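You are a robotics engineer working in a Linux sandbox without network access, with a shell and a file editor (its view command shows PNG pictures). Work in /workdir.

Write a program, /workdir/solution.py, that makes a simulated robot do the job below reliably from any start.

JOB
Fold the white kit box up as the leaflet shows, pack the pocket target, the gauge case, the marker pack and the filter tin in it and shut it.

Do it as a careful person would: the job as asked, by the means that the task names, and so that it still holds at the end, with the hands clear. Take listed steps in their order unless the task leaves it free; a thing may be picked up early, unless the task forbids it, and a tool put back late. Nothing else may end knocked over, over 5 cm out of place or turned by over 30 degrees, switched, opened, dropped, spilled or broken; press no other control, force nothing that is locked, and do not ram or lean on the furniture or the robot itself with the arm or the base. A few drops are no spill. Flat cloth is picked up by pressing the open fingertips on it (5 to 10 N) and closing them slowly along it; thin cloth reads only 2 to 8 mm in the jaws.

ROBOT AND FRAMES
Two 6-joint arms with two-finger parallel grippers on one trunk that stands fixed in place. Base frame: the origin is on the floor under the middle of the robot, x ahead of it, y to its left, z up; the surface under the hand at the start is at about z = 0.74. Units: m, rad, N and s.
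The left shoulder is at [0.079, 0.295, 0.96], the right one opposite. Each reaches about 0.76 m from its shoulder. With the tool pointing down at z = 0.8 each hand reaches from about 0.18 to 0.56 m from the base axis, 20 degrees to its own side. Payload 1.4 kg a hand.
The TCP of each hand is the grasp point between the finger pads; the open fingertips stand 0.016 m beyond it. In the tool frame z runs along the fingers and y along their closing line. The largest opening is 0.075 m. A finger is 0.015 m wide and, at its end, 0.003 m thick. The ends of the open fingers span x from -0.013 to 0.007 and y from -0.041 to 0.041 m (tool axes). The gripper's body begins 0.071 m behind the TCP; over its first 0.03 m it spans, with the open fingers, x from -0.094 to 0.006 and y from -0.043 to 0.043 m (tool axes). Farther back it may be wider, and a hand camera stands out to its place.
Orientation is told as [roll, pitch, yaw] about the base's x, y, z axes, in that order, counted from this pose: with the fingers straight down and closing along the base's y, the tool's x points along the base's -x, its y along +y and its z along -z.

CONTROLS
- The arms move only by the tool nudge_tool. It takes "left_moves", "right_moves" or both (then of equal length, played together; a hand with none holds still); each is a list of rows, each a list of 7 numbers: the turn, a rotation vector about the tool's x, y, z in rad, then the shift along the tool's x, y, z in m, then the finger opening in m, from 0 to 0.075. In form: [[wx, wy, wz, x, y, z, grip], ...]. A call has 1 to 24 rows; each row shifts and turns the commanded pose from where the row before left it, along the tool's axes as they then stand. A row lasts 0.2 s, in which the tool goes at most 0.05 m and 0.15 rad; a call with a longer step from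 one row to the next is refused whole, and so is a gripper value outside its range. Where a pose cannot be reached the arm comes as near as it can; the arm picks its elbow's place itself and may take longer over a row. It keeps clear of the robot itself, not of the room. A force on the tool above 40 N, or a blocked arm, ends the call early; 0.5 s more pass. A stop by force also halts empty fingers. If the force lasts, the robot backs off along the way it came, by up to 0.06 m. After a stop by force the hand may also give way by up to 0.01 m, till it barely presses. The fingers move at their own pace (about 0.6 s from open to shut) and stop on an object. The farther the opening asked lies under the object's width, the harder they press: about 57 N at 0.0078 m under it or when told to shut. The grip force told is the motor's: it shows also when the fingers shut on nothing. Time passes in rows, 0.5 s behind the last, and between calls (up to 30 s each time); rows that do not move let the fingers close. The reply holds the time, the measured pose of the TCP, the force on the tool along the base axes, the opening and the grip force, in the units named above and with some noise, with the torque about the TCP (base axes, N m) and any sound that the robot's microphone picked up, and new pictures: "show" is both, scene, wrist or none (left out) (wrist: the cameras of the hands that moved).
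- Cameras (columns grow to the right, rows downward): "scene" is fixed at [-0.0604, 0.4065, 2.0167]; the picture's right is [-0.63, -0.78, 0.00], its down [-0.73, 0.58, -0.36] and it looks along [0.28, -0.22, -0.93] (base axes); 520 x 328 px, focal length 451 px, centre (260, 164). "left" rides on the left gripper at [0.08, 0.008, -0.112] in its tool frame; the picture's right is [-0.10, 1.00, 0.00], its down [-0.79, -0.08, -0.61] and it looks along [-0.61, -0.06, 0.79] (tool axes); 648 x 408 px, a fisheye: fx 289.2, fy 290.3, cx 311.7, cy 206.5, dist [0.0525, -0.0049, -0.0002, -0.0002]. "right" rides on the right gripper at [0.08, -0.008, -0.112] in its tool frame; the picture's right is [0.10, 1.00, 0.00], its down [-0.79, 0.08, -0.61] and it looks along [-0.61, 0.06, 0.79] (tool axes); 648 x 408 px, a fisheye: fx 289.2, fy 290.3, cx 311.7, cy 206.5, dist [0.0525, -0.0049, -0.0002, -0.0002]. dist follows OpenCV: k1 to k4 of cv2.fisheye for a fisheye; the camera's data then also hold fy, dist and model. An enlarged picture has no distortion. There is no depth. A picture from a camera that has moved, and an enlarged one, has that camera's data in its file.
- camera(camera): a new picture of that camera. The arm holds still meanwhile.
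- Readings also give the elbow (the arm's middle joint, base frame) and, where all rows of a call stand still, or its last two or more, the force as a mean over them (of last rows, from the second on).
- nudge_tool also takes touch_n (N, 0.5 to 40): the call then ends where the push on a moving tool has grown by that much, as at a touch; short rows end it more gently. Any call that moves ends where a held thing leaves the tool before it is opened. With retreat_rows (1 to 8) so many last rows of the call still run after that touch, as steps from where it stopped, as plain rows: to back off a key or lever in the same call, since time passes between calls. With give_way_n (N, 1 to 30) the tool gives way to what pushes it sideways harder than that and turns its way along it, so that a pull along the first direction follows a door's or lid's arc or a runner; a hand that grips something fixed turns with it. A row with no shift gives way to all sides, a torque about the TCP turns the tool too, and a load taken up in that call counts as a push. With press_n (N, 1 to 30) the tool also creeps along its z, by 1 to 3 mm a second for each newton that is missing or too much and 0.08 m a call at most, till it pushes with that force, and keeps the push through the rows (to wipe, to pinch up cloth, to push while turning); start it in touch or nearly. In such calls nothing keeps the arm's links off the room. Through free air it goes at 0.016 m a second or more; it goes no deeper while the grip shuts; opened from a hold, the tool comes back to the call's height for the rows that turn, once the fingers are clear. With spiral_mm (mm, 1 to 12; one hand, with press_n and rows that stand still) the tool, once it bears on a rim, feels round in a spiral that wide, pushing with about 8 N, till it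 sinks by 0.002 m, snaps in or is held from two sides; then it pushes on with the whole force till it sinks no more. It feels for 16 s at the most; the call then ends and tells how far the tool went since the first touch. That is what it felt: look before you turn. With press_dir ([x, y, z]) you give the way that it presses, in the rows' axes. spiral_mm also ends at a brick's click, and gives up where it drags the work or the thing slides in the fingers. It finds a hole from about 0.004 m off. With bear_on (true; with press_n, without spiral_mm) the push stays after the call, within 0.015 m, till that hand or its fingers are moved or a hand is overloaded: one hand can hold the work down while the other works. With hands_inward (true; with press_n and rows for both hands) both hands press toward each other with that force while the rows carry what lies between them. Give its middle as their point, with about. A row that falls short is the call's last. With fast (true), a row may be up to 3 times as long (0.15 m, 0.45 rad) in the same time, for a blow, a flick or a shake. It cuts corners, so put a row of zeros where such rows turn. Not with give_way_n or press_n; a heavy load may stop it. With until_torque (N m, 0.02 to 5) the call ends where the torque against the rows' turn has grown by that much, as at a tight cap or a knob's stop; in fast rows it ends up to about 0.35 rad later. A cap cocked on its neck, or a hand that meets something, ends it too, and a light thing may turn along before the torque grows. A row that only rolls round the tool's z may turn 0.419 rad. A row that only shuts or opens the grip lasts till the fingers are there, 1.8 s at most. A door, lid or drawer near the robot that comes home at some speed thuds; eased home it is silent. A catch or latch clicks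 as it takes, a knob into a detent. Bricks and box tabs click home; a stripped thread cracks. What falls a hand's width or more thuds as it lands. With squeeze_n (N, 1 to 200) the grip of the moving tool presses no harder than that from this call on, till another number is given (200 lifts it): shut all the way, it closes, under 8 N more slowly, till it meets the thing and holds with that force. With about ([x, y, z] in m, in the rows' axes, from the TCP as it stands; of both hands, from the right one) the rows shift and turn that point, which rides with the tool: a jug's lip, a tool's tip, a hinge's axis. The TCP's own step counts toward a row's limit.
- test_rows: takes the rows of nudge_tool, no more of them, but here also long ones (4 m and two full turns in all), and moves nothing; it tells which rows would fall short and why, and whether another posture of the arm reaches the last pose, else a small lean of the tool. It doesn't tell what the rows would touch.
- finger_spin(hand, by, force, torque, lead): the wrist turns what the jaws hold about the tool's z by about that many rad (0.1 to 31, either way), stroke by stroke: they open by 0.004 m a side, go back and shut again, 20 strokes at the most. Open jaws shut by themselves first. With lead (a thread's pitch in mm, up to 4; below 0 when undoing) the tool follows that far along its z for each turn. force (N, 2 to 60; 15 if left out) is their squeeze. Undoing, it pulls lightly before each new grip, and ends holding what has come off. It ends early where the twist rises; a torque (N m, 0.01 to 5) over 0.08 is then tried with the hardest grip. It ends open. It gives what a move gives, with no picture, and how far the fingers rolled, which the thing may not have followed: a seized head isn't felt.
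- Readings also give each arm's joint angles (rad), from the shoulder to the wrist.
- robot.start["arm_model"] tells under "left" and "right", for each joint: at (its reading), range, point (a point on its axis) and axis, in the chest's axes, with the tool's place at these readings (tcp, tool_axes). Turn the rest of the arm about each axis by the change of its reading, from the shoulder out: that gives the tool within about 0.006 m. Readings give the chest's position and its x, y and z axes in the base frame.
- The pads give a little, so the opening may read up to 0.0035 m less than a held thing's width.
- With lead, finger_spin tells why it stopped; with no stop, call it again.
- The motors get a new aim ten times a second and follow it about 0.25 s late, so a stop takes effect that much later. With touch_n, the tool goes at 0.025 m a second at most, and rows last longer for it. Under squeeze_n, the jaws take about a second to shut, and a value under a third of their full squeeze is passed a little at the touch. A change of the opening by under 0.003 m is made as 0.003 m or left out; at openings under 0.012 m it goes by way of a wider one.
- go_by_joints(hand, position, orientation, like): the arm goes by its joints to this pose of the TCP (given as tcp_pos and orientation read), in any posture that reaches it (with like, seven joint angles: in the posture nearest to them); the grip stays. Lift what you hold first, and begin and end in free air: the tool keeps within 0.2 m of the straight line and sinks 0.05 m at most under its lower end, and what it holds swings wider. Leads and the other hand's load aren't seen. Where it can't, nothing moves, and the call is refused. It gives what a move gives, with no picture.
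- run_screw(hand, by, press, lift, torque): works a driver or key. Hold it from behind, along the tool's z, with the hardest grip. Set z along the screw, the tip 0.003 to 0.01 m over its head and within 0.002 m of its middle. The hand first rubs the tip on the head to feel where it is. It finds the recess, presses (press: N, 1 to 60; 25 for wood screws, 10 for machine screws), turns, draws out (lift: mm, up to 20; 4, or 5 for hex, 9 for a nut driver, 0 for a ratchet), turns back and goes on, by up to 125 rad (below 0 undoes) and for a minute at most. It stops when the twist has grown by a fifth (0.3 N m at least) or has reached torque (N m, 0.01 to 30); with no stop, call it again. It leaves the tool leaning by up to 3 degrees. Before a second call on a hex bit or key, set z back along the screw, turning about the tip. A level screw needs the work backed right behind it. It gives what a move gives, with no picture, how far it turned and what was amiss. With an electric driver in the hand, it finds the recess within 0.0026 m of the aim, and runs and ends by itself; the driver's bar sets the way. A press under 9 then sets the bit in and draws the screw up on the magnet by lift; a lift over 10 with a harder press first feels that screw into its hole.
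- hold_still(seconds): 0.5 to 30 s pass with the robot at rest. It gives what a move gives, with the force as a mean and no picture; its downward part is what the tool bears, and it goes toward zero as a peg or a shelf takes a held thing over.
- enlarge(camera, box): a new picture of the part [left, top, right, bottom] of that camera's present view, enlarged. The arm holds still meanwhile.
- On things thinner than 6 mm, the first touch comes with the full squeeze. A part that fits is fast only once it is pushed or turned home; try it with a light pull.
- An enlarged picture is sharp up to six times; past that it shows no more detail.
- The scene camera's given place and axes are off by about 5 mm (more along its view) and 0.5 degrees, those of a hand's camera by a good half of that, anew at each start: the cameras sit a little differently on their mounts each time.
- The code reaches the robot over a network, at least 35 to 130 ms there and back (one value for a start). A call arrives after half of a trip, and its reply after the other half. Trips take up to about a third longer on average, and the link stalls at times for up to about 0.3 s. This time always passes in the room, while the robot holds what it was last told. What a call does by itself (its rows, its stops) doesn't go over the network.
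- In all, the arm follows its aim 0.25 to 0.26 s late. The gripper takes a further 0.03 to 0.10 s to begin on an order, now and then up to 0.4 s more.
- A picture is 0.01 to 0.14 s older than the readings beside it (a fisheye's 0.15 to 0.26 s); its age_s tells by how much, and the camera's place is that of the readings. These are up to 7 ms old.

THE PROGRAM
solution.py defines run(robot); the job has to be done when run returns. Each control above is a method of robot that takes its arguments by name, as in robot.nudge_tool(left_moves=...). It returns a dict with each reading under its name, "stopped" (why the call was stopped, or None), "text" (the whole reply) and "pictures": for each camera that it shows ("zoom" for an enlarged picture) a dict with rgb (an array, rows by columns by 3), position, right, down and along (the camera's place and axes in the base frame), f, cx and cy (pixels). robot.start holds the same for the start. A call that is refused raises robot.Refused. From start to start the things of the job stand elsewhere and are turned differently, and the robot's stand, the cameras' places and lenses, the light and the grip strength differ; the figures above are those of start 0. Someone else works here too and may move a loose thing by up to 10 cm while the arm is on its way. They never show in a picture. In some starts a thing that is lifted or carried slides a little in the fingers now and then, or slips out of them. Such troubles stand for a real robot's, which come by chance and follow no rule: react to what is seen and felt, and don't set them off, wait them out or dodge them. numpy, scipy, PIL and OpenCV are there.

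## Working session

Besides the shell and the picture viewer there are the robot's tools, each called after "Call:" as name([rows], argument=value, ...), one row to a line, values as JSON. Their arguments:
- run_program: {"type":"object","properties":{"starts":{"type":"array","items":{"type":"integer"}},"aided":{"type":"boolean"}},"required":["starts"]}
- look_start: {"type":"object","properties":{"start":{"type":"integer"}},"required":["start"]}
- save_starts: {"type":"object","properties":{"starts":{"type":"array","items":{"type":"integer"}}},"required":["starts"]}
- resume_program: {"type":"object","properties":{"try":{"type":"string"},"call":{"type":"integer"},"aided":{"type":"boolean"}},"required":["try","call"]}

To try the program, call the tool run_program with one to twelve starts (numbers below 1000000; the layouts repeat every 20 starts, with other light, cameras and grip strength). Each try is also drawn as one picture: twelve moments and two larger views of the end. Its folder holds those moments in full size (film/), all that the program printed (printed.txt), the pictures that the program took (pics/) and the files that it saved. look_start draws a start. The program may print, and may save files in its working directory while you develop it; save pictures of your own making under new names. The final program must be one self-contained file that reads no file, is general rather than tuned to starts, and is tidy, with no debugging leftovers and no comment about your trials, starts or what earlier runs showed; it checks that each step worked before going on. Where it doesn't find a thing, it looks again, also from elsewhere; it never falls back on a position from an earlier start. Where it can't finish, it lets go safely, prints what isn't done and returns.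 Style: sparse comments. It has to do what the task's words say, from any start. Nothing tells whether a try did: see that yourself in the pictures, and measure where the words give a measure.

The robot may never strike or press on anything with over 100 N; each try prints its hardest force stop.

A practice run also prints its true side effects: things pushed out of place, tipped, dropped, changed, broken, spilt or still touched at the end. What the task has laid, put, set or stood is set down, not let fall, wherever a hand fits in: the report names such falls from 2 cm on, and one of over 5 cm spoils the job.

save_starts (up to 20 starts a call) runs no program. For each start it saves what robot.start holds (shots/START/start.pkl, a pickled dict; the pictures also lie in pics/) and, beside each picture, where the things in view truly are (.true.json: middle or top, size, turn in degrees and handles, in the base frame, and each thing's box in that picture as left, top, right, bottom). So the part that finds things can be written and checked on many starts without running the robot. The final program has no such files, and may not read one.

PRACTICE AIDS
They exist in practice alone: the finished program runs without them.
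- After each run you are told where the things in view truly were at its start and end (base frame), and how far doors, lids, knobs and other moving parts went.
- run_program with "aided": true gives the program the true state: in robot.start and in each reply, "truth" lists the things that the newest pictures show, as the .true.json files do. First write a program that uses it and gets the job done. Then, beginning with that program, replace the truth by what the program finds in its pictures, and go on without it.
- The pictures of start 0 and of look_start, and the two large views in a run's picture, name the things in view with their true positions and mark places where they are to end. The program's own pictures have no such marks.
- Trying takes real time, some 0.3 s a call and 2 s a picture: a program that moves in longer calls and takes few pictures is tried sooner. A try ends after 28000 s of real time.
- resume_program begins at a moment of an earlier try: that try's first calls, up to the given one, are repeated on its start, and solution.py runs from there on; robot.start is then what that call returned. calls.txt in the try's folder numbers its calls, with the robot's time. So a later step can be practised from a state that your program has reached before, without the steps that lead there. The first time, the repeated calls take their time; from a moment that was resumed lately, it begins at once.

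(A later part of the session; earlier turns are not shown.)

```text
start 90: the program ran to its end; ended at 1297 s after 531 calls; force stops 1, the hardest at 40 N; side effects: none; picture: runs/106_start90/film.png
truly, at the start (base frame, m): white kit box middle [0.439, 0.117, 0.741], turned 170.0 degrees; pocket target middle [0.393, -0.284, 0.752], turned -90.0 degrees; white kit box inside top [0.439, 0.115, 0.743], turned 170.0 degrees; gauge case middle [0.393, -0.36, 0.754], turned -90.0 degrees; marker pack middle [0.497, -0.284, 0.753], turned -90.0 degrees; filter tin middle [0.497, -0.36, 0.753], turned -90.0 degrees; kit goods tray middle [0.445, -0.322, 0.746], turned -90.0 degrees; white kit box lid flap middle [0.383, -0.196, 0.741], turned to 0.0 degrees (shut 90.0, open 0.0); white kit box right back ear middle [0.306, 0.029, 0.741], turned to 0.0 degrees (shut 90.0, open 0.0); white kit box right lid wing middle [0.296, -0.08, 0.741], turned to 0.0 degrees (shut 90.0, open 0.0); white kit box right side middle [0.325, 0.137, 0.741], turned to 0.0 degrees (shut 90.0, open 0.0); white kit box back wall middle [0.419, 0.008, 0.741], turned to -0.0 degrees (shut 90.0, open 0.0); white kit box lid middle [0.401, -0.096, 0.741], turned to 0.0 degrees (shut 90.0, open 0.0); white kit box left lid wing middle [0.504, -0.118, 0.741], turned to 0.0 degrees (shut 90.0, open 0.0); white kit box right front ear middle [0.346, 0.248, 0.741], turned to -0.0 degrees (shut 90.0, open 0.0); white kit box left back ear middle [0.533, -0.012, 0.741], turned to 0.0 degrees (shut 90.0, open 0.0)
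truly, at the end (base frame, m): white kit box middle [0.397, 0.065, 0.741], turned 0.0 degrees; white kit box inside top [0.397, 0.066, 0.743], turned 0.0 degrees; kit goods tray middle [0.445, -0.322, 0.746], turned -90.0 degrees; white kit box wall top middle [0.397, -0.019, 0.79], turned to 86.5 degrees (shut 90.0, open 0.0); white kit box front wall middle [0.397, -0.022, 0.766], turned to 89.4 degrees (shut 90.0, open 0.0); white kit box inner wall middle [0.397, -0.015, 0.766], turned to 92.6 degrees (shut 90.0, open 0.0); white kit box lid flap middle [0.397, -0.011, 0.765], turned to 85.5 degrees (shut 90.0, open 0.0); white kit box left side middle [0.306, 0.065, 0.766], turned to 90.6 degrees (shut 90.0, open 0.0); white kit box left lid wing middle [0.312, 0.069, 0.768], turned to 95.1 degrees (shut 90.0, open 0.0); white kit box lid middle [0.397, 0.072, 0.787], turned to 94.2 degrees (shut 90.0, open 0.0); white kit box right lid wing middle [0.482, 0.069, 0.768], turned to 97.3 degrees (shut 90.0, open 0.0); white kit box right side middle [0.488, 0.065, 0.766], turned to 90.6 degrees (shut 90.0, open 0.0); white kit box left back ear middle [0.333, 0.148, 0.765], turned to 89.5 degrees (shut 90.0, open 0.0)
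truly, parts that move: white kit box lid flap turns from 90 (shut) to 0 (open) degrees: 0 at the start, -0.1 to 127.8 on the way, 85.5 at the end; white kit box right back ear turns from 90 (shut) to 0 (open) degrees: 0 at the start, -78.8 to 155.6 on the way, 89.7 at the end; white kit box right lid wing turns from 90 (shut) to 0 (open) degrees: 0 at the start, 0 to 172 on the way, 97.3 at the end; white kit box right side turns from 90 (shut) to 0 (open) degrees: 0 at the start, 0 to 162.8 on the way, 90.6 at the end; white kit box back wall turns from 90 (shut) to 0 (open) degrees: -0 at the start, -0.7 to 90.5 on the way, 90.5 at the end; white kit box lid turns from 90 (shut) to 0 (open) degrees: 0 at the start, -0.4 to 94.8 on the way, 94.2 at the end; white kit box left lid wing turns from 90 (shut) to 0 (open) degrees: 0 at the start, 0 to 169.9 on the way, 95.1 at the end; white kit box right front ear turns from 90 (shut) to 0 (open) degrees: -0 at the start, -78.4 to 155.2 on the way, 89.6 at the end

start 80: the program ran to its end; ended at 1270 s after 536 calls; force stops 0; side effects: none; picture: runs/106_start80/film.png
truly, at the start (base frame, m): white kit box middle [0.345, 0.301, 0.741], turned 175.0 degrees; pocket target middle [0.293, -0.084, 0.752], turned -90.0 degrees; white kit box inside top [0.345, 0.299, 0.743], turned 175.0 degrees; gauge case middle [0.293, -0.16, 0.754], turned -90.0 degrees; marker pack middle [0.397, -0.084, 0.753], turned -90.0 degrees; filter tin middle [0.397, -0.16, 0.753], turned -90.0 degrees; white kit box back wall middle [0.335, 0.19, 0.741], turned to -0.0 degrees (shut 90.0, open 0.0); white kit box right back ear middle [0.22, 0.201, 0.741], turned to 0.0 degrees (shut 90.0, open 0.0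); white kit box left back ear middle [0.45, 0.181, 0.741], turned to 0.0 degrees (shut 90.0, open 0.0); white kit box lid middle [0.326, 0.085, 0.741], turned to 0.0 degrees (shut 90.0, open 0.0); white kit box right side middle [0.229, 0.311, 0.741], turned to 0.0 degrees (shut 90.0, open 0.0); white kit box left side middle [0.46, 0.291, 0.741], turned to 0.0 degrees (shut 90.0, open 0.0); white kit box right lid wing middle [0.221, 0.091, 0.741], turned to 0.0 degrees (shut 90.0, open 0.0); white kit box left lid wing middle [0.431, 0.073, 0.741], turned to 0.0 degrees (shut 90.0, open 0.0); white kit box front wall middle [0.354, 0.411, 0.741], turned to -0.0 degrees (shut 90.0, open 0.0); white kit box wall top middle [0.357, 0.438, 0.741], turned to -0.0 degrees (shut 90.0, open 0.0)
truly, at the end (base frame, m): white kit box middle [0.382, 0.067, 0.741], turned 0.0 degrees; pocket target middle [0.34, 0.03, 0.751], turned -90.0 degrees; white kit box inside top [0.382, 0.068, 0.743], turned 0.0 degrees; gauge case middle [0.344, 0.098, 0.753], turned -90.0 degrees; marker pack middle [0.424, 0.101, 0.752], turned -90.0 degrees; filter tin middle [0.434, 0.032, 0.752], turned -90.0 degrees; kit goods tray middle [0.345, -0.122, 0.746], turned -90.0 degrees; white kit box wall top middle [0.382, -0.017, 0.79], turned to 85.6 degrees (shut 90.0, open 0.0); white kit box front wall middle [0.382, -0.02, 0.766], turned to 89.4 degrees (shut 90.0, open 0.0); white kit box inner wall middle [0.382, -0.013, 0.766], turned to 93.5 degrees (shut 90.0, open 0.0); white kit box lid flap middle [0.382, -0.008, 0.764], turned to 85.2 degrees (shut 90.0, open 0.0); white kit box left side middle [0.29, 0.067, 0.766], turned to 89.6 degrees (shut 90.0, open 0.0); white kit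 box left lid wing middle [0.295, 0.071, 0.768], turned to 90.6 degrees (shut 90.0, open 0.0); white kit box lid middle [0.382, 0.074, 0.787], turned to 94.5 degrees (shut 90.0, open 0.0); white kit box right side middle [0.473, 0.067, 0.766], turned to 90.6 degrees (shut 90.0, open 0.0); white kit box right lid wing middle [0.468, 0.071, 0.768], turned to 92.3 degrees (shut 90.0, open 0.0)
truly, parts that move: white kit box back wall turns from 90 (shut) to 0 (open) degrees: -0 at the start, -0.8 to 90 on the way, 40.2 at the end; white kit box right back ear turns from 90 (shut) to 0 (open) degrees: 0 at the start, -47.1 to 155.6 on the way, 90 at the end; white kit box left back ear turns from 90 (shut) to 0 (open) degrees: 0 at the start, -38.5 to 154.8 on the way, 89.6 at the end; white kit box lid turns from 90 (shut) to 0 (open) degrees: 0 at the start, -0.7 to 94.8 on the way, 94.5 at the end; white kit box right side turns from 90 (shut) to 0 (open) degrees: 0 at the start, 0 to 154.3 on the way, 90.6 at the end; white kit box left side turns from 90 (shut) to 0 (open) degrees: 0 at the start, 0 to 151.9 on the way, 89.6 at the end; white kit box right lid wing turns from 90 (shut) to 0 (open) degrees: 0 at the start, 0 to 166.6 on the way, 92.3 at the end; white kit box left lid wing turns from 90 (shut) to 0 (open) degrees: 0 at the start, 0 to 165 on the way, 90.6 at the end

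start 86: the program ran to its end; ended at 1134 s after 461 calls; force stops 1, the hardest at 40 N; side effects: none; picture: runs/106_start86/film.png
truly, at the start (base frame, m): white kit box middle [0.522, 0.226, 0.741], turned 141.0 degrees; pocket target middle [0.443, -0.184, 0.752], turned -90.0 degrees; white kit box inside top [0.521, 0.225, 0.743], turned 141.0 degrees; gauge case middle [0.443, -0.26, 0.754], turned -90.0 degrees; marker pack middle [0.547, -0.184, 0.753], turned -90.0 degrees; filter tin middle [0.547, -0.26, 0.753], turned -90.0 degrees; white kit box right lid wing middle [0.301, 0.123, 0.741], turned to 0.0 degrees (shut 90.0, open 0.0); kit goods tray middle [0.495, -0.222, 0.746], turned -90.0 degrees; white kit box lid middle [0.385, 0.059, 0.741], turned to -0.0 degrees (shut 90.0, open 0.0); white kit box lid flap middle [0.321, -0.019, 0.741], turned to 0.0 degrees (shut 90.0, open 0.0); white kit box right back ear middle [0.363, 0.214, 0.741], turned to 0.0 degrees (shut 90.0, open 0.0); white kit box back wall middle [0.452, 0.141, 0.741], turned to -0.0 degrees (shut 90.0, open 0.0); white kit box left lid wing middle [0.465, -0.01, 0.741], turned to 0.0 degrees (shut 90.0, open 0.0); white kit box left back ear middle [0.542, 0.068, 0.741], turned to 0.0 degrees (shut 90.0, open 0.0); white kit box right side middle [0.432, 0.3, 0.741], turned to 0.0 degrees (shut 90.0, open 0.0); white kit box left side middle [0.612, 0.153, 0.741], turned to 0.0 degrees (shut 90.0, open 0.0)
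truly, at the end (base frame, m): white kit box middle [0.402, 0.073, 0.741], turned 0.0 degrees; pocket target middle [0.363, 0.043, 0.751], turned -90.0 degrees; white kit box inside top [0.402, 0.075, 0.743], turned 0.0 degrees; kit goods tray middle [0.495, -0.222, 0.746], turned -90.0 degrees; white kit box wall top middle [0.403, -0.01, 0.79], turned to 80.8 degrees (shut 90.0, open 0.0); white kit box front wall middle [0.403, -0.014, 0.766], turned to 89.5 degrees (shut 90.0, open 0.0); white kit box inner wall middle [0.403, -0.007, 0.767], turned to 98.2 degrees (shut 90.0, open 0.0); white kit box lid flap middle [0.403, -0.002, 0.764], turned to 85.3 degrees (shut 90.0, open 0.0); white kit box left side middle [0.31, 0.073, 0.766], turned to 89.6 degrees (shut 90.0, open 0.0); white kit box left lid wing middle [0.316, 0.077, 0.768], turned to 93.4 degrees (shut 90.0, open 0.0); white kit box lid middle [0.402, 0.08, 0.787], turned to 94.4 degrees (shut 90.0, open 0.0); white kit box right lid wing middle [0.487, 0.078, 0.768], turned to 96.0 degrees (shut 90.0, open 0.0); white kit box right side middle [0.494, 0.074, 0.766], turned to 89.8 degrees (shut 90.0, open 0.0); white kit box left back ear middle [0.337, 0.156, 0.766], turned to 89.7 degrees (shut 90.0, open 0.0)
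truly, parts that move: white kit box right lid wing turns from 90 (shut) to 0 (open) degrees: 0 at the start, 0 to 171.8 on the way, 96 at the end; white kit box lid turns from 90 (shut) to 0 (open) degrees: -0 at the start, -0.5 to 94.8 on the way, 94.4 at the end; white kit box lid flap turns from 90 (shut) to 0 (open) degrees: 0 at the start, -0.1 to 127.8 on the way, 85.3 at the end; white kit box right back ear turns from 90 (shut) to 0 (open) degrees: 0 at the start, -14 to 155.3 on the way, 89.7 at the end; white kit box back wall turns from 90 (shut) to 0 (open) degrees: -0 at the start, -0.7 to 90.5 on the way, 89 at the end; white kit box left lid wing turns from 90 (shut) to 0 (open) degrees: 0 at the start, 0 to 168.9 on the way, 93.4 at the end; white kit box left back ear turns from 90 (shut) to 0 (open) degrees: 0 at the start, -75.6 to 155 on the way, 89.7 at the end; white kit box right side turns from 90 (shut) to 0 (open) degrees: 0 at the start, 0 to 142.7 on the way, 89.8 at the end

start 99: the program ran to its end; ended at 1101 s after 435 calls; force stops 0; side effects: none; picture: runs/106_start99/film.png
truly, at the start (base frame, m): white kit box middle [0.409, 0.13, 0.741], turned 169.0 degrees; pocket target middle [0.293, -0.284, 0.752], turned -90.0 degrees; white kit box inside top [0.409, 0.128, 0.743], turned 169.0 degrees; gauge case middle [0.293, -0.36, 0.754], turned -90.0 degrees; marker pack middle [0.397, -0.284, 0.753], turned -90.0 degrees; filter tin middle [0.397, -0.36, 0.753], turned -90.0 degrees; kit goods tray middle [0.345, -0.322, 0.746], turned -90.0 degrees; white kit box right back ear middle [0.276, 0.043, 0.741], turned to 0.0 degrees (shut 90.0, open 0.0); white kit box lid flap middle [0.351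, -0.182, 0.741], turned to 0.0 degrees (shut 90.0, open 0.0); white kit box right lid wing middle [0.265, -0.066, 0.741], turned to 0.0 degrees (shut 90.0, open 0.0); white kit box back wall middle [0.389, 0.021, 0.741], turned to -0.0 degrees (shut 90.0, open 0.0); white kit box lid middle [0.37, -0.083, 0.741], turned to 0.0 degrees (shut 90.0, open 0.0); white kit box right side middle [0.296, 0.151, 0.741], turned to 0.0 degrees (shut 90.0, open 0.0); white kit box left lid wing middle [0.473, -0.105, 0.741], turned to 0.0 degrees (shut 90.0, open 0.0); white kit box left back ear middle [0.503, 0.0, 0.741], turned to 0.0 degrees (shut 90.0, open 0.0); white kit box right front ear middle [0.316, 0.262, 0.741], turned to -0.0 degrees (shut 90.0, open 0.0)
truly, at the end (base frame, m): white kit box middle [0.387, 0.067, 0.741], turned 1.0 degrees; white kit box inside top [0.387, 0.068, 0.743], turned 1.0 degrees; kit goods tray middle [0.345, -0.322, 0.746], turned -90.0 degrees; white kit box left front ear middle [0.326, -0.018, 0.766], turned to 89.6 degrees (shut 90.0, open 0.0); white kit box wall top middle [0.389, -0.017, 0.79], turned to 81.1 degrees (shut 90.0, open 0.0); white kit box front wall middle [0.389, -0.02, 0.766], turned to 89.5 degrees (shut 90.0, open 0.0); white kit box inner wall middle [0.389, -0.013, 0.767], turned to 97.9 degrees (shut 90.0, open 0.0); white kit box lid flap middle [0.389, -0.008, 0.764], turned to 85.2 degrees (shut 90.0, open 0.0); white kit box left side middle [0.295, 0.065, 0.766], turned to 89.6 degrees (shut 90.0, open 0.0); white kit box left lid wing middle [0.301, 0.07, 0.768], turned to 93.6 degrees (shut 90.0, open 0.0); white kit box lid middle [0.387, 0.074, 0.787], turned to 94.5 degrees (shut 90.0, open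 0.0); white kit box right lid wing middle [0.472, 0.073, 0.768], turned to 94.6 degrees (shut 90.0, open 0.0); white kit box right side middle [0.479, 0.069, 0.766], turned to 89.7 degrees (shut 90.0, open 0.0); white kit box left back ear middle [0.321, 0.149, 0.766], turned to 89.7 degrees (shut 90.0, open 0.0); kit box leaflet middle [0.669, -0.055, 0.873], turned -94.0 degrees; white kit box back wall middle [0.385, 0.154, 0.766], turned to 87.5 degrees (shut 90.0, open 0.0)
truly, parts that move: white kit box right back ear turns from 90 (shut) to 0 (open) degrees: 0 at the start, -19.2 to 155.1 on the way, 89.8 at the end; white kit box lid flap turns from 90 (shut) to 0 (open) degrees: 0 at the start, -0.1 to 127.5 on the way, 85.2 at the end; white kit box right lid wing turns from 90 (shut) to 0 (open) degrees: 0 at the start, 0 to 171.1 on the way, 94.6 at the end; white kit box back wall turns from 90 (shut) to 0 (open) degrees: -0 at the start, -0.8 to 90.5 on the way, 87.5 at the end; white kit box lid turns from 90 (shut) to 0 (open) degrees: 0 at the start, -0.4 to 94.7 on the way, 94.5 at the end; white kit box right side turns from 90 (shut) to 0 (open) degrees: 0 at the start, 0 to 144.6 on the way, 89.7 at the end; white kit box left lid wing turns from 90 (shut) to 0 (open) degrees: 0 at the start, 0 to 168.8 on the way, 93.6 at the end; white kit box left back ear turns from 90 (shut) to 0 (open) degrees: 0 at the start, -24.5 to 153.5 on the way, 89.7 at the end

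start 82: the program ran to its end; ended at 1307 s after 514 calls; force stops 1, the hardest at 40 N; side effects: none; picture: runs/106_start82/film.png
truly, at the start (base frame, m): white kit box middle [0.518, 0.29, 0.741], turned -166.0 degrees; pocket target middle [0.443, -0.134, 0.752], turned -90.0 degrees; white kit box inside top [0.518, 0.288, 0.743], turned -166.0 degrees; gauge case middle [0.443, -0.21, 0.754], turned -90.0 degrees; marker pack middle [0.547, -0.134, 0.753], turned -90.0 degrees; filter tin middle [0.547, -0.21, 0.753], turned -90.0 degrees; white kit box right back ear middle [0.432, 0.155, 0.741], turned to 0.0 degrees (shut 90.0, open 0.0); white kit box right side middle [0.405, 0.262, 0.741], turned to 0.0 degrees (shut 90.0, open 0.0); white kit box right lid wing middle [0.468, 0.052, 0.741], turned to 0.0 degrees (shut 90.0, open 0.0); white kit box right front ear middle [0.379, 0.371, 0.741], turned to -0.0 degrees (shut 90.0, open 0.0); white kit box back wall middle [0.544, 0.183, 0.741], turned to -0.0 degrees (shut 90.0, open 0.0); white kit box lid middle [0.57, 0.08, 0.741], turned to 0.0 degrees (shut 90.0, open 0.0); white kit box front wall middle [0.491, 0.398, 0.741], turned to -0.0 degrees (shut 90.0, open 0.0); white kit box wall top middle [0.485, 0.424, 0.741], turned to -0.0 degrees (shut 90.0, open 0.0); kit goods tray middle [0.495, -0.172, 0.746], turned -90.0 degrees; white kit box inner wall middle [0.478, 0.45, 0.741], turned to -0.0 degrees (shut 90.0, open 0.0)
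truly, at the end (base frame, m): white kit box middle [0.395, 0.064, 0.741], turned 0.0 degrees; pocket target middle [0.355, 0.032, 0.751], turned -90.0 degrees; white kit box inside top [0.395, 0.065, 0.743], turned 0.0 degrees; gauge case middle [0.359, 0.096, 0.753], turned -90.0 degrees; white kit box wall top middle [0.396, -0.02, 0.79], turned to 86.3 degrees (shut 90.0, open 0.0); kit goods tray middle [0.495, -0.172, 0.746], turned -90.0 degrees; white kit box front wall middle [0.396, -0.023, 0.766], turned to 89.4 degrees (shut 90.0, open 0.0); white kit box inner wall middle [0.396, -0.016, 0.766], turned to 92.8 degrees (shut 90.0, open 0.0); white kit box lid flap middle [0.396, -0.011, 0.763], turned to 84.9 degrees (shut 90.0, open 0.0); white kit box left side middle [0.304, 0.063, 0.766], turned to 90.4 degrees (shut 90.0, open 0.0); white kit box left lid wing middle [0.31, 0.068, 0.767], turned to 94.0 degrees (shut 90.0, open 0.0); white kit box lid middle [0.395, 0.071, 0.786], turned to 94.8 degrees (shut 90.0, open 0.0); white kit box right side middle [0.487, 0.065, 0.766], turned to 90.2 degrees (shut 90.0, open 0.0); white kit box right lid wing middle [0.481, 0.069, 0.767], turned to 92.7 degrees (shut 90.0, open 0.0); white kit box left back ear middle [0.33, 0.147, 0.765], turned to 89.4 degrees (shut 90.0, open 0.0)
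truly, parts that move: white kit box right back ear turns from 90 (shut) to 0 (open) degrees: 0 at the start, -56.5 to 155.2 on the way, 89.5 at the end; white kit box right side turns from 90 (shut) to 0 (open) degrees: 0 at the start, 0 to 157.3 on the way, 90.2 at the end; white kit box right lid wing turns from 90 (shut) to 0 (open) degrees: 0 at the start, 0 to 167.3 on the way, 92.7 at the end; white kit box right front ear turns from 90 (shut) to 0 (open) degrees: -0 at the start, -56.2 to 154.7 on the way, 89.6 at the end; white kit box back wall turns from 90 (shut) to 0 (open) degrees: -0 at the start, -1.1 to 88.9 on the way, 88.9 at the end; white kit box lid turns from 90 (shut) to 0 (open) degrees: 0 at the start, -0.8 to 94.8 on the way, 94.8 at the end; white kit box front wall turns from 90 (shut) to 0 (open) degrees: -0 at the start, -0.5 to 90.6 on the way, 89.4 at the end; white kit box wall top turns from 90 (shut) to 0 (open) degrees: -0 at the start, -0.1 to 87.5 on the way, 86.3 at the end

start 81: the program ran to its end; ended at 1009 s after 408 calls; force stops 0; side effects: none; picture: runs/106_start81/film.png
truly, at the start (base frame, m): white kit box middle [0.402, 0.318, 0.741], turned 177.0 degrees; pocket target middle [0.343, -0.084, 0.752], turned -90.0 degrees; white kit box inside top [0.402, 0.316, 0.743], turned 177.0 degrees; gauge case middle [0.343, -0.16, 0.754], turned -90.0 degrees; marker pack middle [0.447, -0.084, 0.753], turned -90.0 degrees; filter tin middle [0.447, -0.16, 0.753], turned -90.0 degrees; white kit box right back ear middle [0.281, 0.214, 0.741], turned to 0.0 degrees (shut 90.0, open 0.0); white kit box right lid wing middle [0.285, 0.104, 0.741], turned to 0.0 degrees (shut 90.0, open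 0.0); white kit box back wall middle [0.396, 0.207, 0.741], turned to -0.0 degrees (shut 90.0, open 0.0); white kit box lid middle [0.391, 0.102, 0.741], turned to 0.0 degrees (shut 90.0, open 0.0); white kit box right side middle [0.287, 0.324, 0.741], turned to 0.0 degrees (shut 90.0, open 0.0); white kit box lid flap middle [0.385, 0.001, 0.741], turned to 0.0 degrees (shut 90.0, open 0.0); white kit box left lid wing middle [0.496, 0.093, 0.741], turned to 0.0 degrees (shut 90.0, open 0.0); white kit box left back ear middle [0.512, 0.202, 0.741], turned to 0.0 degrees (shut 90.0, open 0.0); white kit box right front ear middle [0.293, 0.436, 0.741], turned to -0.0 degrees (shut 90.0, open 0.0); white kit box left side middle [0.518, 0.312, 0.741], turned to 0.0 degrees (shut 90.0, open 0.0)
truly, at the end (base frame, m): white kit box middle [0.391, 0.06, 0.741], turned -1.0 degrees; pocket target middle [0.35, 0.032, 0.751], turned -91.0 degrees; white kit box inside top [0.391, 0.062, 0.743], turned -1.0 degrees; gauge case middle [0.353, 0.095, 0.753], turned -91.0 degrees; marker pack middle [0.437, 0.096, 0.752], turned -91.0 degrees; filter tin middle [0.443, 0.026, 0.752], turned -88.0 degrees; kit goods tray middle [0.395, -0.122, 0.746], turned -90.0 degrees; white kit box wall top middle [0.389, -0.023, 0.79], turned to 81.4 degrees (shut 90.0, open 0.0); white kit box front wall middle [0.389, -0.027, 0.766], turned to 89.5 degrees (shut 90.0, open 0.0); white kit box inner wall middle [0.389, -0.02, 0.767], turned to 97.7 degrees (shut 90.0, open 0.0); white kit box lid flap middle [0.389, -0.015, 0.763], turned to 85.0 degrees (shut 90.0, open 0.0); white kit box left side middle [0.299, 0.062, 0.766], turned to 89.6 degrees (shut 90.0, open 0.0);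 white kit box left lid wing middle [0.305, 0.067, 0.767], turned to 92.5 degrees (shut 90.0, open 0.0); white kit box lid middle [0.391, 0.067, 0.786], turned to 94.8 degrees (shut 90.0, open 0.0); white kit box right lid wing middle [0.476, 0.063, 0.768], turned to 95.7 degrees (shut 90.0, open 0.0); white kit box right side middle [0.482, 0.058, 0.766], turned to 89.7 degrees (shut 90.0, open 0.0)
truly, parts that move: white kit box right back ear turns from 90 (shut) to 0 (open) degrees: 0 at the start, -17.3 to 154.8 on the way, 89.7 at the end; white kit box right lid wing turns from 90 (shut) to 0 (open) degrees: 0 at the start, 0 to 172 on the way, 95.7 at the end; white kit box back wall turns from 90 (shut) to 0 (open) degrees: -0 at the start, -1.7 to 89.7 on the way, 40.2 at the end; white kit box lid turns from 90 (shut) to 0 (open) degrees: 0 at the start, -0.4 to 94.8 on the way, 94.8 at the end; white kit box right side turns from 90 (shut) to 0 (open) degrees: 0 at the start, 0 to 143.9 on the way, 89.7 at the end; white kit box lid flap turns from 90 (shut) to 0 (open) degrees: 0 at the start, -0.1 to 128.1 on the way, 85 at the end; white kit box left lid wing turns from 90 (shut) to 0 (open) degrees: 0 at the start, 0 to 167.3 on the way, 92.5 at the end; white kit box left back ear turns from 90 (shut) to 0 (open) degrees: 0 at the start, -21.6 to 150.8 on the way, 89.6 at the end

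start 87: the program ran to its end; ended at 1119 s after 461 calls; force stops 0; side effects: none; picture: runs/106_start87/film.png
truly, at the start (base frame, m): white kit box middle [0.4, 0.323, 0.741], turned 157.0 degrees; pocket target middle [0.343, -0.084, 0.752], turned -90.0 degrees; white kit box inside top [0.4, 0.321, 0.743], turned 157.0 degrees; gauge case middle [0.343, -0.16, 0.754], turned -90.0 degrees; marker pack middle [0.447, -0.084, 0.753], turned -90.0 degrees; filter tin middle [0.447, -0.16, 0.753], turned -90.0 degrees; white kit box back wall middle [0.357, 0.221, 0.741], turned to -0.0 degrees (shut 90.0, open 0.0); white kit box lid middle [0.315, 0.124, 0.741], turned to 0.0 degrees (shut 90.0, open 0.0); white kit box left back ear middle [0.463, 0.176, 0.741], turned to 0.0 degrees (shut 90.0, open 0.0); white kit box left lid wing middle [0.411, 0.08, 0.741], turned to 0.0 degrees (shut 90.0, open 0.0); white kit box right back ear middle [0.251, 0.267, 0.741], turned to 0.0 degrees (shut 90.0, open 0.0); white kit box right lid wing middle [0.217, 0.163, 0.741], turned to 0.0 degrees (shut 90.0, open 0.0); white kit box lid flap middle [0.275, 0.031, 0.741], turned to 0.0 degrees (shut 90.0, open 0.0); white kit box left side middle [0.507, 0.277, 0.741], turned to 0.0 degrees (shut 90.0, open 0.0); white kit box right side middle [0.294, 0.368, 0.741], turned to 0.0 degrees (shut 90.0, open 0.0); white kit box front wall middle [0.444, 0.425, 0.741], turned to -0.0 degrees (shut 90.0, open 0.0)
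truly, at the end (base frame, m): white kit box middle [0.393, 0.058, 0.741], turned 1.0 degrees; pocket target middle [0.35, 0.027, 0.751], turned -91.0 degrees; white kit box inside top [0.393, 0.06, 0.743], turned 1.0 degrees; gauge case middle [0.356, 0.089, 0.753], turned -89.0 degrees; marker pack middle [0.438, 0.093, 0.752], turned -89.0 degrees; filter tin middle [0.441, 0.024, 0.752], turned -89.0 degrees; kit goods tray middle [0.395, -0.122, 0.746], turned -90.0 degrees; white kit box wall top middle [0.394, -0.025, 0.79], turned to 80.1 degrees (shut 90.0, open 0.0); white kit box front wall middle [0.394, -0.029, 0.766], turned to 89.5 degrees (shut 90.0, open 0.0); white kit box inner wall middle [0.394, -0.022, 0.767], turned to 98.9 degrees (shut 90.0, open 0.0); white kit box lid flap middle [0.394, -0.017, 0.764], turned to 85.2 degrees (shut 90.0, open 0.0); white kit box left side middle [0.302, 0.057, 0.766], turned to 89.7 degrees (shut 90.0, open 0.0); white kit box left lid wing middle [0.308, 0.062, 0.768], turned to 93.9 degrees (shut 90.0, open 0.0); white kit box lid middle [0.393, 0.065, 0.787], turned to 94.5 degrees (shut 90.0, open 0.0); white kit box right lid wing middle [0.479, 0.064, 0.768], turned to 93.9 degrees (shut 90.0, open 0.0); white kit box right side middle [0.485, 0.059, 0.766], turned to 89.6 degrees (shut 90.0, open 0.0)
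truly, parts that move: white kit box back wall turns from 90 (shut) to 0 (open) degrees: -0 at the start, -1 to 89.8 on the way, 39.6 at the end; white kit box lid turns from 90 (shut) to 0 (open) degrees: 0 at the start, -0.5 to 94.8 on the way, 94.5 at the end; white kit box left back ear turns from 90 (shut) to 0 (open) degrees: 0 at the start, -31.7 to 154.5 on the way, 89.9 at the end; white kit box left lid wing turns from 90 (shut) to 0 (open) degrees: 0 at the start, 0 to 168.1 on the way, 93.9 at the end; white kit box right back ear turns from 90 (shut) to 0 (open) degrees: 0 at the start, -21.7 to 155.1 on the way, 89.9 at the end; white kit box right lid wing turns from 90 (shut) to 0 (open) degrees: 0 at the start, 0 to 162.4 on the way, 93.9 at the end; white kit box lid flap turns from 90 (shut) to 0 (open) degrees: 0 at the start, -0.1 to 127.6 on the way, 85.2 at the end; white kit box left side turns from 90 (shut) to 0 (open) degrees: 0 at the start, 0 to 149.2 on the way, 89.7 at the end

start 88: the program ran to its end; ended at 1151 s after 476 calls; force stops 2, the hardest at 40 N; side effects: none; picture: runs/106_start88/film.png
truly, at the start (base frame, m): white kit box middle [0.4, 0.28, 0.741], turned -165.0 degrees; pocket target middle [0.343, -0.134, 0.752], turned -90.0 degrees; white kit box inside top [0.4, 0.278, 0.743], turned -165.0 degrees; gauge case middle [0.343, -0.21, 0.754], turned -90.0 degrees; marker pack middle [0.447, -0.134, 0.753], turned -90.0 degrees; filter tin middle [0.447, -0.21, 0.753], turned -90.0 degrees; white kit box right back ear middle [0.316, 0.144, 0.741], turned to 0.0 degrees (shut 90.0, open 0.0); white kit box right lid wing middle [0.354, 0.041, 0.741], turned to 0.0 degrees (shut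 90.0, open 0.0); kit goods tray middle [0.395, -0.172, 0.746], turned -90.0 degrees; white kit box right side middle [0.288, 0.25, 0.741], turned to 0.0 degrees (shut 90.0, open 0.0); white kit box back wall middle [0.428, 0.173, 0.741], turned to -0.0 degrees (shut 90.0, open 0.0); white kit box lid middle [0.455, 0.071, 0.741], turned to 0.0 degrees (shut 90.0, open 0.0); white kit box lid flap middle [0.481, -0.027, 0.741], turned to 0.0 degrees (shut 90.0, open 0.0); white kit box right front ear middle [0.259, 0.359, 0.741], turned to -0.0 degrees (shut 90.0, open 0.0); white kit box left back ear middle [0.54, 0.203, 0.741], turned to 0.0 degrees (shut 90.0, open 0.0); white kit box left lid wing middle [0.558, 0.095, 0.741], turned to 0.0 degrees (shut 90.0, open 0.0)
truly, at the end (base frame, m): white kit box middle [0.383, 0.074, 0.741], turned 0.0 degrees; pocket target middle [0.34, 0.046, 0.751], turned -90.0 degrees; white kit box inside top [0.383, 0.076, 0.743], turned 0.0 degrees; gauge case middle [0.346, 0.109, 0.753], turned -90.0 degrees; marker pack middle [0.425, 0.113, 0.752], turned -90.0 degrees; kit goods tray middle [0.395, -0.172, 0.746], turned -90.0 degrees; white kit box left front ear middle [0.321, -0.009, 0.766], turned to 89.6 degrees (shut 90.0, open 0.0); white kit box wall top middle [0.383, -0.009, 0.79], turned to 83.0 degrees (shut 90.0, open 0.0); white kit box front wall middle [0.383, -0.012, 0.766], turned to 89.4 degrees (shut 90.0, open 0.0); white kit box inner wall middle [0.383, -0.005, 0.767], turned to 96.0 degrees (shut 90.0, open 0.0); white kit box lid flap middle [0.383, -0.001, 0.765], turned to 85.5 degrees (shut 90.0, open 0.0); white kit box left side middle [0.292, 0.074, 0.766], turned to 89.6 degrees (shut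 90.0, open 0.0); white kit box left lid wing middle [0.297, 0.079, 0.768], turned to 92.0 degrees (shut 90.0, open 0.0); white kit box lid middle [0.383, 0.081, 0.787], turned to 94.2 degrees (shut 90.0, open 0.0); white kit box right lid wing middle [0.468, 0.079, 0.768], turned to 97.9 degrees (shut 90.0, open 0.0); white kit box right side middle [0.475, 0.075, 0.766], turned to 89.7 degrees (shut 90.0, open 0.0)
truly, parts that move: white kit box right back ear turns from 90 (shut) to 0 (open) degrees: 0 at the start, -32.6 to 155 on the way, 89.5 at the end; white kit box right lid wing turns from 90 (shut) to 0 (open) degrees: 0 at the start, 0 to 172 on the way, 97.9 at the end; white kit box right side turns from 90 (shut) to 0 (open) degrees: 0 at the start, 0 to 149.4 on the way, 89.7 at the end; white kit box back wall turns from 90 (shut) to 0 (open) degrees: -0 at the start, -0.5 to 89.1 on the way, 39.2 at the end; white kit box lid turns from 90 (shut) to 0 (open) degrees: 0 at the start, -0.6 to 94.8 on the way, 94.2 at the end; white kit box lid flap turns from 90 (shut) to 0 (open) degrees: 0 at the start, -0.1 to 127.8 on the way, 85.5 at the end; white kit box right front ear turns from 90 (shut) to 0 (open) degrees: -0 at the start, -32.1 to 155 on the way, 89.6 at the end; white kit box left back ear turns from 90 (shut) to 0 (open) degrees: 0 at the start, -13.3 to 154.7 on the way, 89.9 at the end

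start 83: the program ran to its end; ended at 1149 s after 469 calls; force stops 0; side effects: none; picture: runs/106_start83/film.png
truly, at the start (base frame, m): white kit box middle [0.465, 0.198, 0.741], turned -179.0 degrees; pocket target middle [0.392, -0.186, 0.752], turned -89.0 degrees; white kit box inside top [0.465, 0.196, 0.743], turned -179.0 degrees; gauge case middle [0.393, -0.262, 0.754], turned -89.0 degrees; marker pack middle [0.496, -0.184, 0.753], turned -89.0 degrees; filter tin middle [0.497, -0.26, 0.753], turned -89.0 degrees; white kit box right back ear middle [0.351, 0.086, 0.741], turned to 0.0 degrees (shut 90.0, open 0.0); white kit box right side middle [0.349, 0.196, 0.741], turned to 0.0 degrees (shut 90.0, open 0.0); white kit box right lid wing middle [0.362, -0.023, 0.741], turned to 0.0 degrees (shut 90.0, open 0.0); white kit box back wall middle [0.466, 0.087, 0.741], turned to -0.0 degrees (shut 90.0, open 0.0); kit goods tray middle [0.445, -0.223, 0.746], turned -89.0 degrees; white kit box lid middle [0.468, -0.018, 0.741], turned to 0.0 degrees (shut 90.0, open 0.0); white kit box lid flap middle [0.469, -0.119, 0.741], turned to 0.0 degrees (shut 90.0, open 0.0); white kit box right front ear middle [0.347, 0.309, 0.741], turned to -0.0 degrees (shut 90.0, open 0.0); white kit box front wall middle [0.463, 0.309, 0.741], turned to -0.0 degrees (shut 90.0, open 0.0); white kit box left back ear middle [0.582, 0.09, 0.741], turned to 0.0 degrees (shut 90.0, open 0.0)
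truly, at the end (base frame, m): white kit box middle [0.387, 0.06, 0.741], turned 1.0 degrees; pocket target middle [0.347, 0.029, 0.751], turned -89.0 degrees; white kit box inside top [0.387, 0.062, 0.743], turned 1.0 degrees; kit goods tray middle [0.445, -0.223, 0.746], turned -89.0 degrees; white kit box wall top middle [0.389, -0.024, 0.79], turned to 80.5 degrees (shut 90.0, open 0.0); white kit box front wall middle [0.389, -0.027, 0.766], turned to 89.5 degrees (shut 90.0, open 0.0); white kit box inner wall middle [0.389, -0.02, 0.767], turned to 98.5 degrees (shut 90.0, open 0.0); white kit box lid flap middle [0.389, -0.015, 0.764], turned to 85.2 degrees (shut 90.0, open 0.0); white kit box left side middle [0.296, 0.058, 0.766], turned to 89.6 degrees (shut 90.0, open 0.0); white kit box left lid wing middle [0.301, 0.063, 0.768], turned to 92.2 degrees (shut 90.0, open 0.0); white kit box lid middle [0.387, 0.067, 0.787], turned to 94.5 degrees (shut 90.0, open 0.0); white kit box right lid wing middle [0.472, 0.066, 0.768], turned to 95.3 degrees (shut 90.0, open 0.0); white kit box right side middle [0.479, 0.062, 0.766], turned to 90.2 degrees (shut 90.0, open 0.0); white kit box left back ear middle [0.321, 0.142, 0.766], turned to 89.8 degrees (shut 90.0, open 0.0); white kit box back wall middle [0.386, 0.148, 0.766], turned to 87.5 degrees (shut 90.0, open 0.0)
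truly, parts that move: white kit box right back ear turns from 90 (shut) to 0 (open) degrees: 0 at the start, -42.8 to 155.5 on the way, 89.6 at the end; white kit box right side turns from 90 (shut) to 0 (open) degrees: 0 at the start, 0 to 153 on the way, 90.2 at the end; white kit box right lid wing turns from 90 (shut) to 0 (open) degrees: 0 at the start, 0 to 171.7 on the way, 95.3 at the end; white kit box back wall turns from 90 (shut) to 0 (open) degrees: -0 at the start, -1.1 to 90.5 on the way, 87.5 at the end; white kit box lid turns from 90 (shut) to 0 (open) degrees: 0 at the start, -0.2 to 94.8 on the way, 94.5 at the end; white kit box lid flap turns from 90 (shut) to 0 (open) degrees: 0 at the start, -0.1 to 127.6 on the way, 85.2 at the end; white kit box right front ear turns from 90 (shut) to 0 (open) degrees: -0 at the start, -42.4 to 155.4 on the way, 89.6 at the end; white kit box front wall turns from 90 (shut) to 0 (open) degrees: -0 at the start, -0.2 to 90.7 on the way, 89.5 at the end
```

```bash
cd /workdir/dev; python3 br.py 106 | cut -c1-900
```

```text
09:29:54
## 106_start81
  survey@24 edge 195.0 boff [-2.9  1.4 -0.1]
  sides@79  leve 39:sideL=13; take flat 53:sideL=87; leve 65:sideR=19; take flat 79:sideR=87;
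  ears@140  swin 98:fearL=89; swin 111:fearR=89; swin 127:bearR=89; swin 140:bearL=90;
  front_wall@201  leve 155:inner=12<<fearL+13>>; take rais 171:front=47 inner=42 sideL=83; roll seat CLICK@193 197:front=90 inner=99 sideR=90 sideL=89<<sideL+7>>;
  turn_round@218  carr
  lid_creases@297  leve 233:wingR=14; take flat 246:wingR=98; leve 258:wingL=19; take flat 271:wingL=95; leve 283:flap=19; take over 297:flap=68;
  back_wall@322  lift 322:back=40;
  pack@370  346 gauge ERR [1 3 0] -9;
  shut@408  lowe 406:back=85 lid=98<<back+45>>;
  END ok wingR=96 back=40 lid=95 flap=85 top=81 inner=98
## 106_start82
  survey@24 edge 305.0 boff [ 6.6 -2.4 -0.5]
  sides@174  leve 39:sideR=15; take
     FAULT 43 sides stopped in row 3 (left hand): the force on the tool passed its limit at 40 N  ['side', 'pinch', 'take', 'line']
     49:sideR=12; take leve 71:sideR=19; take carr flat 88:sideR=79; crus 100:sideR=93; carr leve 124:sideL=7; leve 136:sideL=15; take flat
     FAULT 143 sides stopped in row 6 (left hand): the arm was blocked (hand on something outside) ['side', 'flatten', 'line', 'play']
     149:sideL=77; crus 162:sideL=95; carr 174:sideL=91;
  ears@236  swin 193:fearL=90; swin 207:fearR=89; swin 223:bearR=89; swin 236:bearL=89;
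  front_wall@294  leve 251:inner=11<<fearL+15>>; take rais 267:front=46 inner=41 sideL=86; roll seat CLICK@285 290:front=91 inner=99 sideL=91<<sideL+6>>;
  turn_round@311  carr
  lid_creases@402  leve 326:wingR=7; leve 338:wingR=19; take flat 353:wingR=95; leve 365:wingL=19; take flat 378:wingL=97; leve 390:flap=20; take over 402:flap=68;
  back_wall@427  lift 427:back=40;
  pack@475  468 filterERR [-6 2 -1] 0;
  shut@514  lowe 512:back=86 lid=97;
  END ok wingR=93 lid=95 top=86 inner=93 flap=85 wingL=94
## 106_start72
  survey@24 edge 155.0 boff [ 0.4 -5.7 -0.4]
  sides@109  leve 39:sideL=19; take carr flat
     FAULT 50 sides stopped in row 6 (left hand): the arm was blocked (hand on something outside) ['side', 'flatten', 'line', 'play']
     56:sideL=13; take carr flat 73:sideL=90; leve 85:sideR=18; take
     FAULT 89 sides stopped in row 6 (left hand): the force on the tool passed its limit at 40 N  ['side', 'pinch', 'take', 'line']
     take flat 109:sideR=89;
  ears@170  swin 128:fearL=87; swin 141:fearR=89; swin 157:bearR=89; swin 170:bearL=90;
  front_wall@233  leve 185:inner=16<<fearL+14>>; take rais 203:front=43 inner=46 sideL=83; roll seat CLICK@224 229:front=90 inner=99 sideL=90;
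  turn_round@250  carr
  lid_creases@356  leve 265:wingR=19; take flat
     FAULT 271 lid_creases stopped in row 7 (left hand): the held thing left the tool ['tuck', 'flatten', 'line', 'play']
     277:wingR=23; take flat
     FAULT 284 lid_creases stopped in row 7 (left hand): the held thing left the tool ['tuck', 'flatten', 'line', 'play']
     take flat 305:wingR=96; leve 317:wingL=19; take flat 330:wingL=94; leve 342:flap=20; take over 356:flap=69;
  back_wall@409  carr
     FAULT 379 back_wall stopped in row 8 (right hand): the force on the tool passed its limit at 40 N  ['back', 'hold', 'press', 'line']
     lift 409:back=40;
  pack@457  410 pocketERR [-7 2 -1] 0; 413 pocketERR [-6 3 -1] 0; 414 pocketERR [-7 4 -1] 0; 422 gauge ERR [-8 3 -1] -3; 425 gauge ERR [-7 3 -1] 0; 426 gauge ERR [-9 4 -1] 0; 433 gauge ERR [3 4 0] -9; 434 markerERR [-6 1 -1] 0; 437 markerERR [-6 1 -1] -3; 446 filterERR [-8 1 -1] 0; 449 filterERR [-10 2 -1] 0; 450 filterERR [-10 4 -1] 0;
  shut@495  lowe 493:back=86 lid=98;
  END ok wingR=94 lid=95 flap=85 top=86 inner=93
## 106_start88
  survey@24 edge 205.0 boff [ 2.9 -6.3 -1.1]
  sides@82  leve 39:sideL=19; take carr flat 56:sideL=85; leve 68:sideR=19; take flat 82:sideR=90;
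  ears@143  swin 101:fearL=89; swin 114:fearR=89; swin 130:bearR=89; swin 143:bearL=89;
  front_wall@204  leve 158:inner=12<<fearL+9>>; take rais 175:front=47 inner=42 sideL=83; roll seat CLICK@195 200:front=91 inner=99 sideL=90<<sideL+7>>;
  turn_round@221  carr
  lid_creases@347  224:<<[-4 0 0]>>; leve 236:wingR=19<<[-4 1 1]>>; take flat
     FAULT 244 lid_creases stopped in row 4 (left hand): the force on the tool passed its limit at 40 N  ['tuck', 'flatten', 'line', 'play']
     250:wingR=40<<[-4 1 -0]>>; take flat 264:wingR=77<<[-5 1 0]>>; crus 275:wingR=100<<[-5 1 0]>>; leve
     FAULT 279 lid_creases left hand out of reach, approached as far as the arm can: row 5 (row 5: the arm would meet the robot's body; short by 0.004 m and 0.017 rad) ['tuck', 'pinch', 'lever', 'line']
     285:<<[-5 1 0]>>; leve 297:wingL=19<<[-4 0 0]>>; take
     FAULT 301 lid_creases stopped in row 5 (left hand): the force on the tool passed its limit at 40 N  ['tuck', 'pinch', 'take', 'line']
     307:<<[-4 1 -0]>>; take flat 321:wingL=94<<[-4 1 1]>>; leve 333:flap=21<<[-4 2 1]>>; take over 347:flap=68<<[-4 1 0]>>;
  back_wall@387  carr lift 387:back=40;
  pack@435  388 pocketERR [-6 3 -1] 0; 400 gauge ERR [-8 4 -1] 0; 403 gauge ERR [-7 3 -1] 0; 404 gauge ERR [-6 4 -1] 0; 411 gauge ERR [-1 4 0] -9; 412 markerERR [-6 1 -1] 3; 424 filterERR [-9 1 -1] 0; 427 filterERR [-12 -1 -1] 0; 428 filterERR [-7 0 -1] 0;
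  shut@476  lowe 474:back=87 lid=96<<back+48>>;
  END ok wingR=98 back=39 lid=94 flap=86 top=83 inner=96
## 106_start83
  survey@24 edge 240.0 boff [-7.8  2.2  0.1]
  sides@130  leve 39:sideR=19; take carr flat 56:sideR=73; crus 68:sideR=90; carr leve 92:sideL=8; leve 104:sideL=12; take flat 118:sideL=87; carr
  ears@191  swin 149:fearL=88; swin 162:fearR=89; swin 178:bearR=89; swin 191:bearL=89;
  front_wall@250  leve 206:inner=12<<fearL+14>>; take rais 222:front=46 inner=40 sideL=83; roll seat 246:front=90 inner=99 sideL=89<<sideL+6>>;
  turn_round@267  carr
  lid_creases@356  leve 282:wingR=8; leve 294:wingR=18; take flat 307:wingR=97; leve 319:wingL=20; take flat 332:wingL=95; leve 344:flap=20; take over 356:flap=68;
  back_wall@381  lift 381:back=40;
  pack@429  421 filterERR [-6 -0 -1] -1;
  shut@469  lowe 467:back=86 lid=97<<[4 -1 0]>>;
  END ok wingR=95 lid=94 flap=85 top=80 inner=98
## 106_start99
  survey@24 edge 145.0 boff [-5.4 -6.9  0. ]
  sides@94  leve 39:sideL=9; leve 51:sideL=17; take carr flat 68:sideL=88; leve 80:sideR=18; take flat 94:sideR=87;
  ears@155  swin 113:fearL=89; swin 126:fearR=89; swin 142:bearR=89; swin 155:bearL=89;
  front_wall@214  leve 170:inner=10<<fearL+16>>; take rais 188:front=47 inner=42 sideL=82; roll seat CLICK@206 210:inner=99 sideR=90 sideL=89<<sideL+7>>;
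  turn_round@231  carr
  lid_creases@322  leve
     FAULT 240 lid_creases stopped in row 6 (left hand): the arm was blocked (hand on something outside) ['tuck', 'pinch', 'lever', 'line']
     246:wingR=10; leve
     FAULT 252 lid_creases stopped in row 6 (left hand): the arm was blocked ['tuck', 'pinch', 'lever', 'line']
     258:wingR=18; take flat 271:wingR=96; leve 283:wingL=19; take flat 296:wingL=96; leve 308:flap=20; take over 322:flap=68;
  back_wall@347  lift 347:back=41;
  pack@395  363 gauge ERR [-6 3 -1] 0; 364 gauge ERR [-6 3 -1] -3; 376 markerERR [-6 1 -1] 3; 387 filterERR [-6 3 -1] 0; 388 filterERR [-8 3 -1] 0;
  shut@435  lowe 433:back=86 lid=97;
  END ok flap=85 wingR=95 lid=94 wingL=94 top=81 inner=98
## 106_start80
  survey@24 edge 155.0 boff [ 3.4 -0.1 -0.2]
  sides@143  leve 39:sideL=11; leve 51:sideL=19; take carr flat
     FAULT 62 sides stopped in row 6 (left hand): the arm was blocked (hand on something outside) ['side', 'flatten', 'line', 'play']
     68:sideL=75; crus 80:sideL=90; carr leve 104:sideR=19; take flat 119:sideR=82; crus 131:sideR=91; carr
  ears@204  swin 162:fearL=89; swin 175:fearR=89; swin 191:bearR=89; swin 204:bearL=89;
  front_wall@272  leve 219:inner=10<<fearL+14>>; take rais 237:front=40 inner=47 sideL=85; roll seat CLICK@263 268:front=90 inner=99 sideL=90<<sideL+6>>;
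  turn_round@289  carr
  lid_creases@406  leve 304:wingR=10; leve 316:wingR=20; take 328:wingR=16; leve 340:wingR=22; take flat 355:wingR=94; leve 367:wingL=17; take flat 380:wingL=93; leve 392:flap=20; take over 406:flap=65;
  back_wall@446  carr lift 446:back=41;
  pack@494  470 gauge ERR [1 5 0] -10;
  shut@536  lowe 534:back=87 lid=98<<back+46>>;
  END ok back=40 lid=94 top=86 flap=85 inner=94
## 106_start90
  survey@24 edge 245.0 boff [-6.2 -0.9 -0.2]
  sides@154  leve
     FAULT 32 sides stopped in row 2 (left hand): the force on the tool passed its limit at 40 N  ['side', 'pinch', 'lever', 'line']
     leve 50:sideR=17; take carr flat 67:sideR=77; crus 80:sideR=97; carr 92:sideR=91; leve 104:sideL=12; leve 116:sideL=18; take flat
     FAULT 123 sides stopped in row 6 (left hand): the arm was blocked (hand on something outside) ['side', 'flatten', 'line', 'play']
     129:sideL=75; crus 142:sideL=95; carr 154:sideL=91;
  ears@216  swin 173:fearL=89; swin 187:fearR=89; swin 203:bearR=89; swin 216:bearL=89;
  front_wall@314  leve 231:inner=12<<fearL+15>>;
     FAULT 233 front_wall stopped in row 9 (left hand): the arm was blocked ['front', 'pinch', 'take', 'swing']
     244:<<fearL+15>>; take 256:inner=9<<fearL+15>>; leve 268:inner=14<<fearL+15>>; take rais 286:front=37 inner=44 sideL=85<<inner-10>>; roll seat CLICK@305 310:inner=100 sideL=91<<sideL+8>>;
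  turn_round@331  carr
  lid_creases@410  leve 346:wingR=12; take flat 359:wingR=100; leve 371:wingL=19; take flat 384:wingL=98; leve 396:flap=21; take over 410:flap=68;
  back_wall@435  lift 435:back=39;
  pack@489  459 gauge ERR [1 4 0] -9; 464 markerERR [30 20 -1] 0;
  shut@531  lowe 529:back=87 lid=97;
  END ok flap=86 wingR=97 lid=94 wingL=95 top=86 inner=93
## 106_start78
  survey@24 edge 155.0 boff [4.5 3.4 0.2]
  sides@109  leve 39:sideL=19; take carr flat 58:sideL=85; crus 71:sideL=94; carr 83:sideL=91; leve 95:sideR=19; take flat 109:sideR=89;
  ears@170  swin 128:fearL=88; swin 141:fearR=89; swin 157:bearR=89; swin 170:bearL=89;
  front_wall@231  leve 185:inner=10<<fearL+14>>; take rais 202:front=47 inner=44 sideL=85; roll seat 227:front=90 inner=100 sideL=91<<sideL+7>>;
  turn_round@249  carr
  lid_creases@326  leve 264:wingR=18; take flat 277:wingR=99; leve 289:wingL=19; take flat 302:wingL=97; leve 314:flap=21; take over 326:flap=69;
  back_wall@351  lift 351:back=39;
  pack@399 
  shut@439  lowe 437:back=86 lid=98<<back+48>>;
  END ok flap=85 wingR=96 lid=94 back=38 wingL=95 top=86 inner=93
## 106_start86
  survey@24 edge 300.0 boff [ 1.6 -1.9 -0.7]
  sides@106  leve 39:sideR=18; take carr flat 56:sideR=86; leve 68:sideL=15; take flat
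     FAULT 75 sides stopped in row 6 (left hand): the arm was blocked (hand on something outside) ['side', 'flatten', 'line', 'play']
     81:sideL=77; crus 94:sideL=94; carr 106:sideL=90;
  ears@167  swin 125:fearL=89; swin 138:fearR=88; swin 154:bearR=89; swin 167:bearL=89;
  front_wall@224  leve 182:inner=13<<fearL+14>>; take rais 198:front=44 inner=42 sideL=86; roll seat CLICK@216 220:front=91 inner=99 sideL=90<<sideL+6>>;
  turn_round@241  227:sideR=90; carr
  lid_creases@318  leve 256:wingR=13; take flat 269:wingR=98; leve 281:wingL=20; take flat 294:wingL=96; leve 306:flap=21; take over 318:flap=68;
  back_wall@371  carr
     FAULT 341 back_wall stopped in row 8 (right hand): the force on the tool passed its limit at 40 N  ['back', 'hold', 'press', 'line']
     lift 371:back=41;
  pack@419  387 gauge ERR [-10 1 -1] 0; 388 gauge ERR [-6 3 -1] 0; 412 filterERR [-7 2 -1] 0;
  shut@461  lowe 459:back=87 lid=97;
  END ok wingR=96 lid=94 flap=85 wingL=93 top=81 inner=98
## 106_start85
  survey@24 edge 245.0 boff [-5.8 -6.9 -0.7]
  sides@94  leve 39:sideR=17; take carr flat 56:sideR=85; crus 68:sideR=92; leve 80:sideL=12; take flat 94:sideL=88;
  ears@155  swin 113:fearL=88; swin 126:fearR=89; swin 142:bearR=89; swin 155:bearL=89;
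  front_wall@226  leve 170:inner=12<<fearL+16>>; take 181:inner=28<<fearL+16>>; take rais 198:front=47 inner=41 sideL=83; roll seat 222:front=91 inner=99 sideL=90<<sideL+8>>;
  turn_round@243  carr
  lid_creases@344  leve 258:wingR=17; take 269:wingR=33; take flat 283:wingR=83; crus 294:wingR=100; leve 306:wingL=21; take flat 320:wingL=96; leve 332:flap=21; take over 344:flap=68;
  back_wall@369  lift 369:back=39;
  pack@417  409 filterERR [-8 1 -1] 0; 417 filterERR [3 6 0] -1;
  shut@457  lowe 455:back=86 lid=98<<back+46>>;
  END ok wingR=98 lid=95 back=40 flap=85 wingL=93 top=86 inner=93
## 106_start87
  survey@24 edge 185.0 boff [-11.4   3.4   0.3]
  sides@95  leve 39:sideL=11; leve 51:sideL=16; take carr flat 68:sideL=89; leve 80:sideR=19; take flat 95:sideR=87;
  ears@156  swin 114:fearL=89; swin 127:fearR=89; swin 143:bearR=89; swin 156:bearL=89;
  front_wall@218  leve 171:inner=15<<fearL+17>>; take rais 189:front=45 inner=42 sideL=83; roll seat CLICK@209 214:inner=99 sideL=90<<sideL+8>>;
  turn_round@235  carr
  lid_creases@336  leve 250:wingR=17; take 261:wingR=35; take flat 275:wingR=88; crus 285:wingR=95; leve 297:wingL=19; take flat 310:wingL=96; leve 322:flap=21; take over 336:flap=68;
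  back_wall@361  lift 361:back=41;
  pack@420 
     FAULT 369 pack stopped in row 5 (right hand): the held thing left the tool ['put', 'line', 'play', 'play']
     396 gauge ERR [4 3 0] -8;
  shut@461  lowe 459:back=91 lid=94<<[2 14 -0]back+52>>;
  END ok back=40 lid=94 wingL=94 wingR=94 flap=85 top=80 inner=99
```

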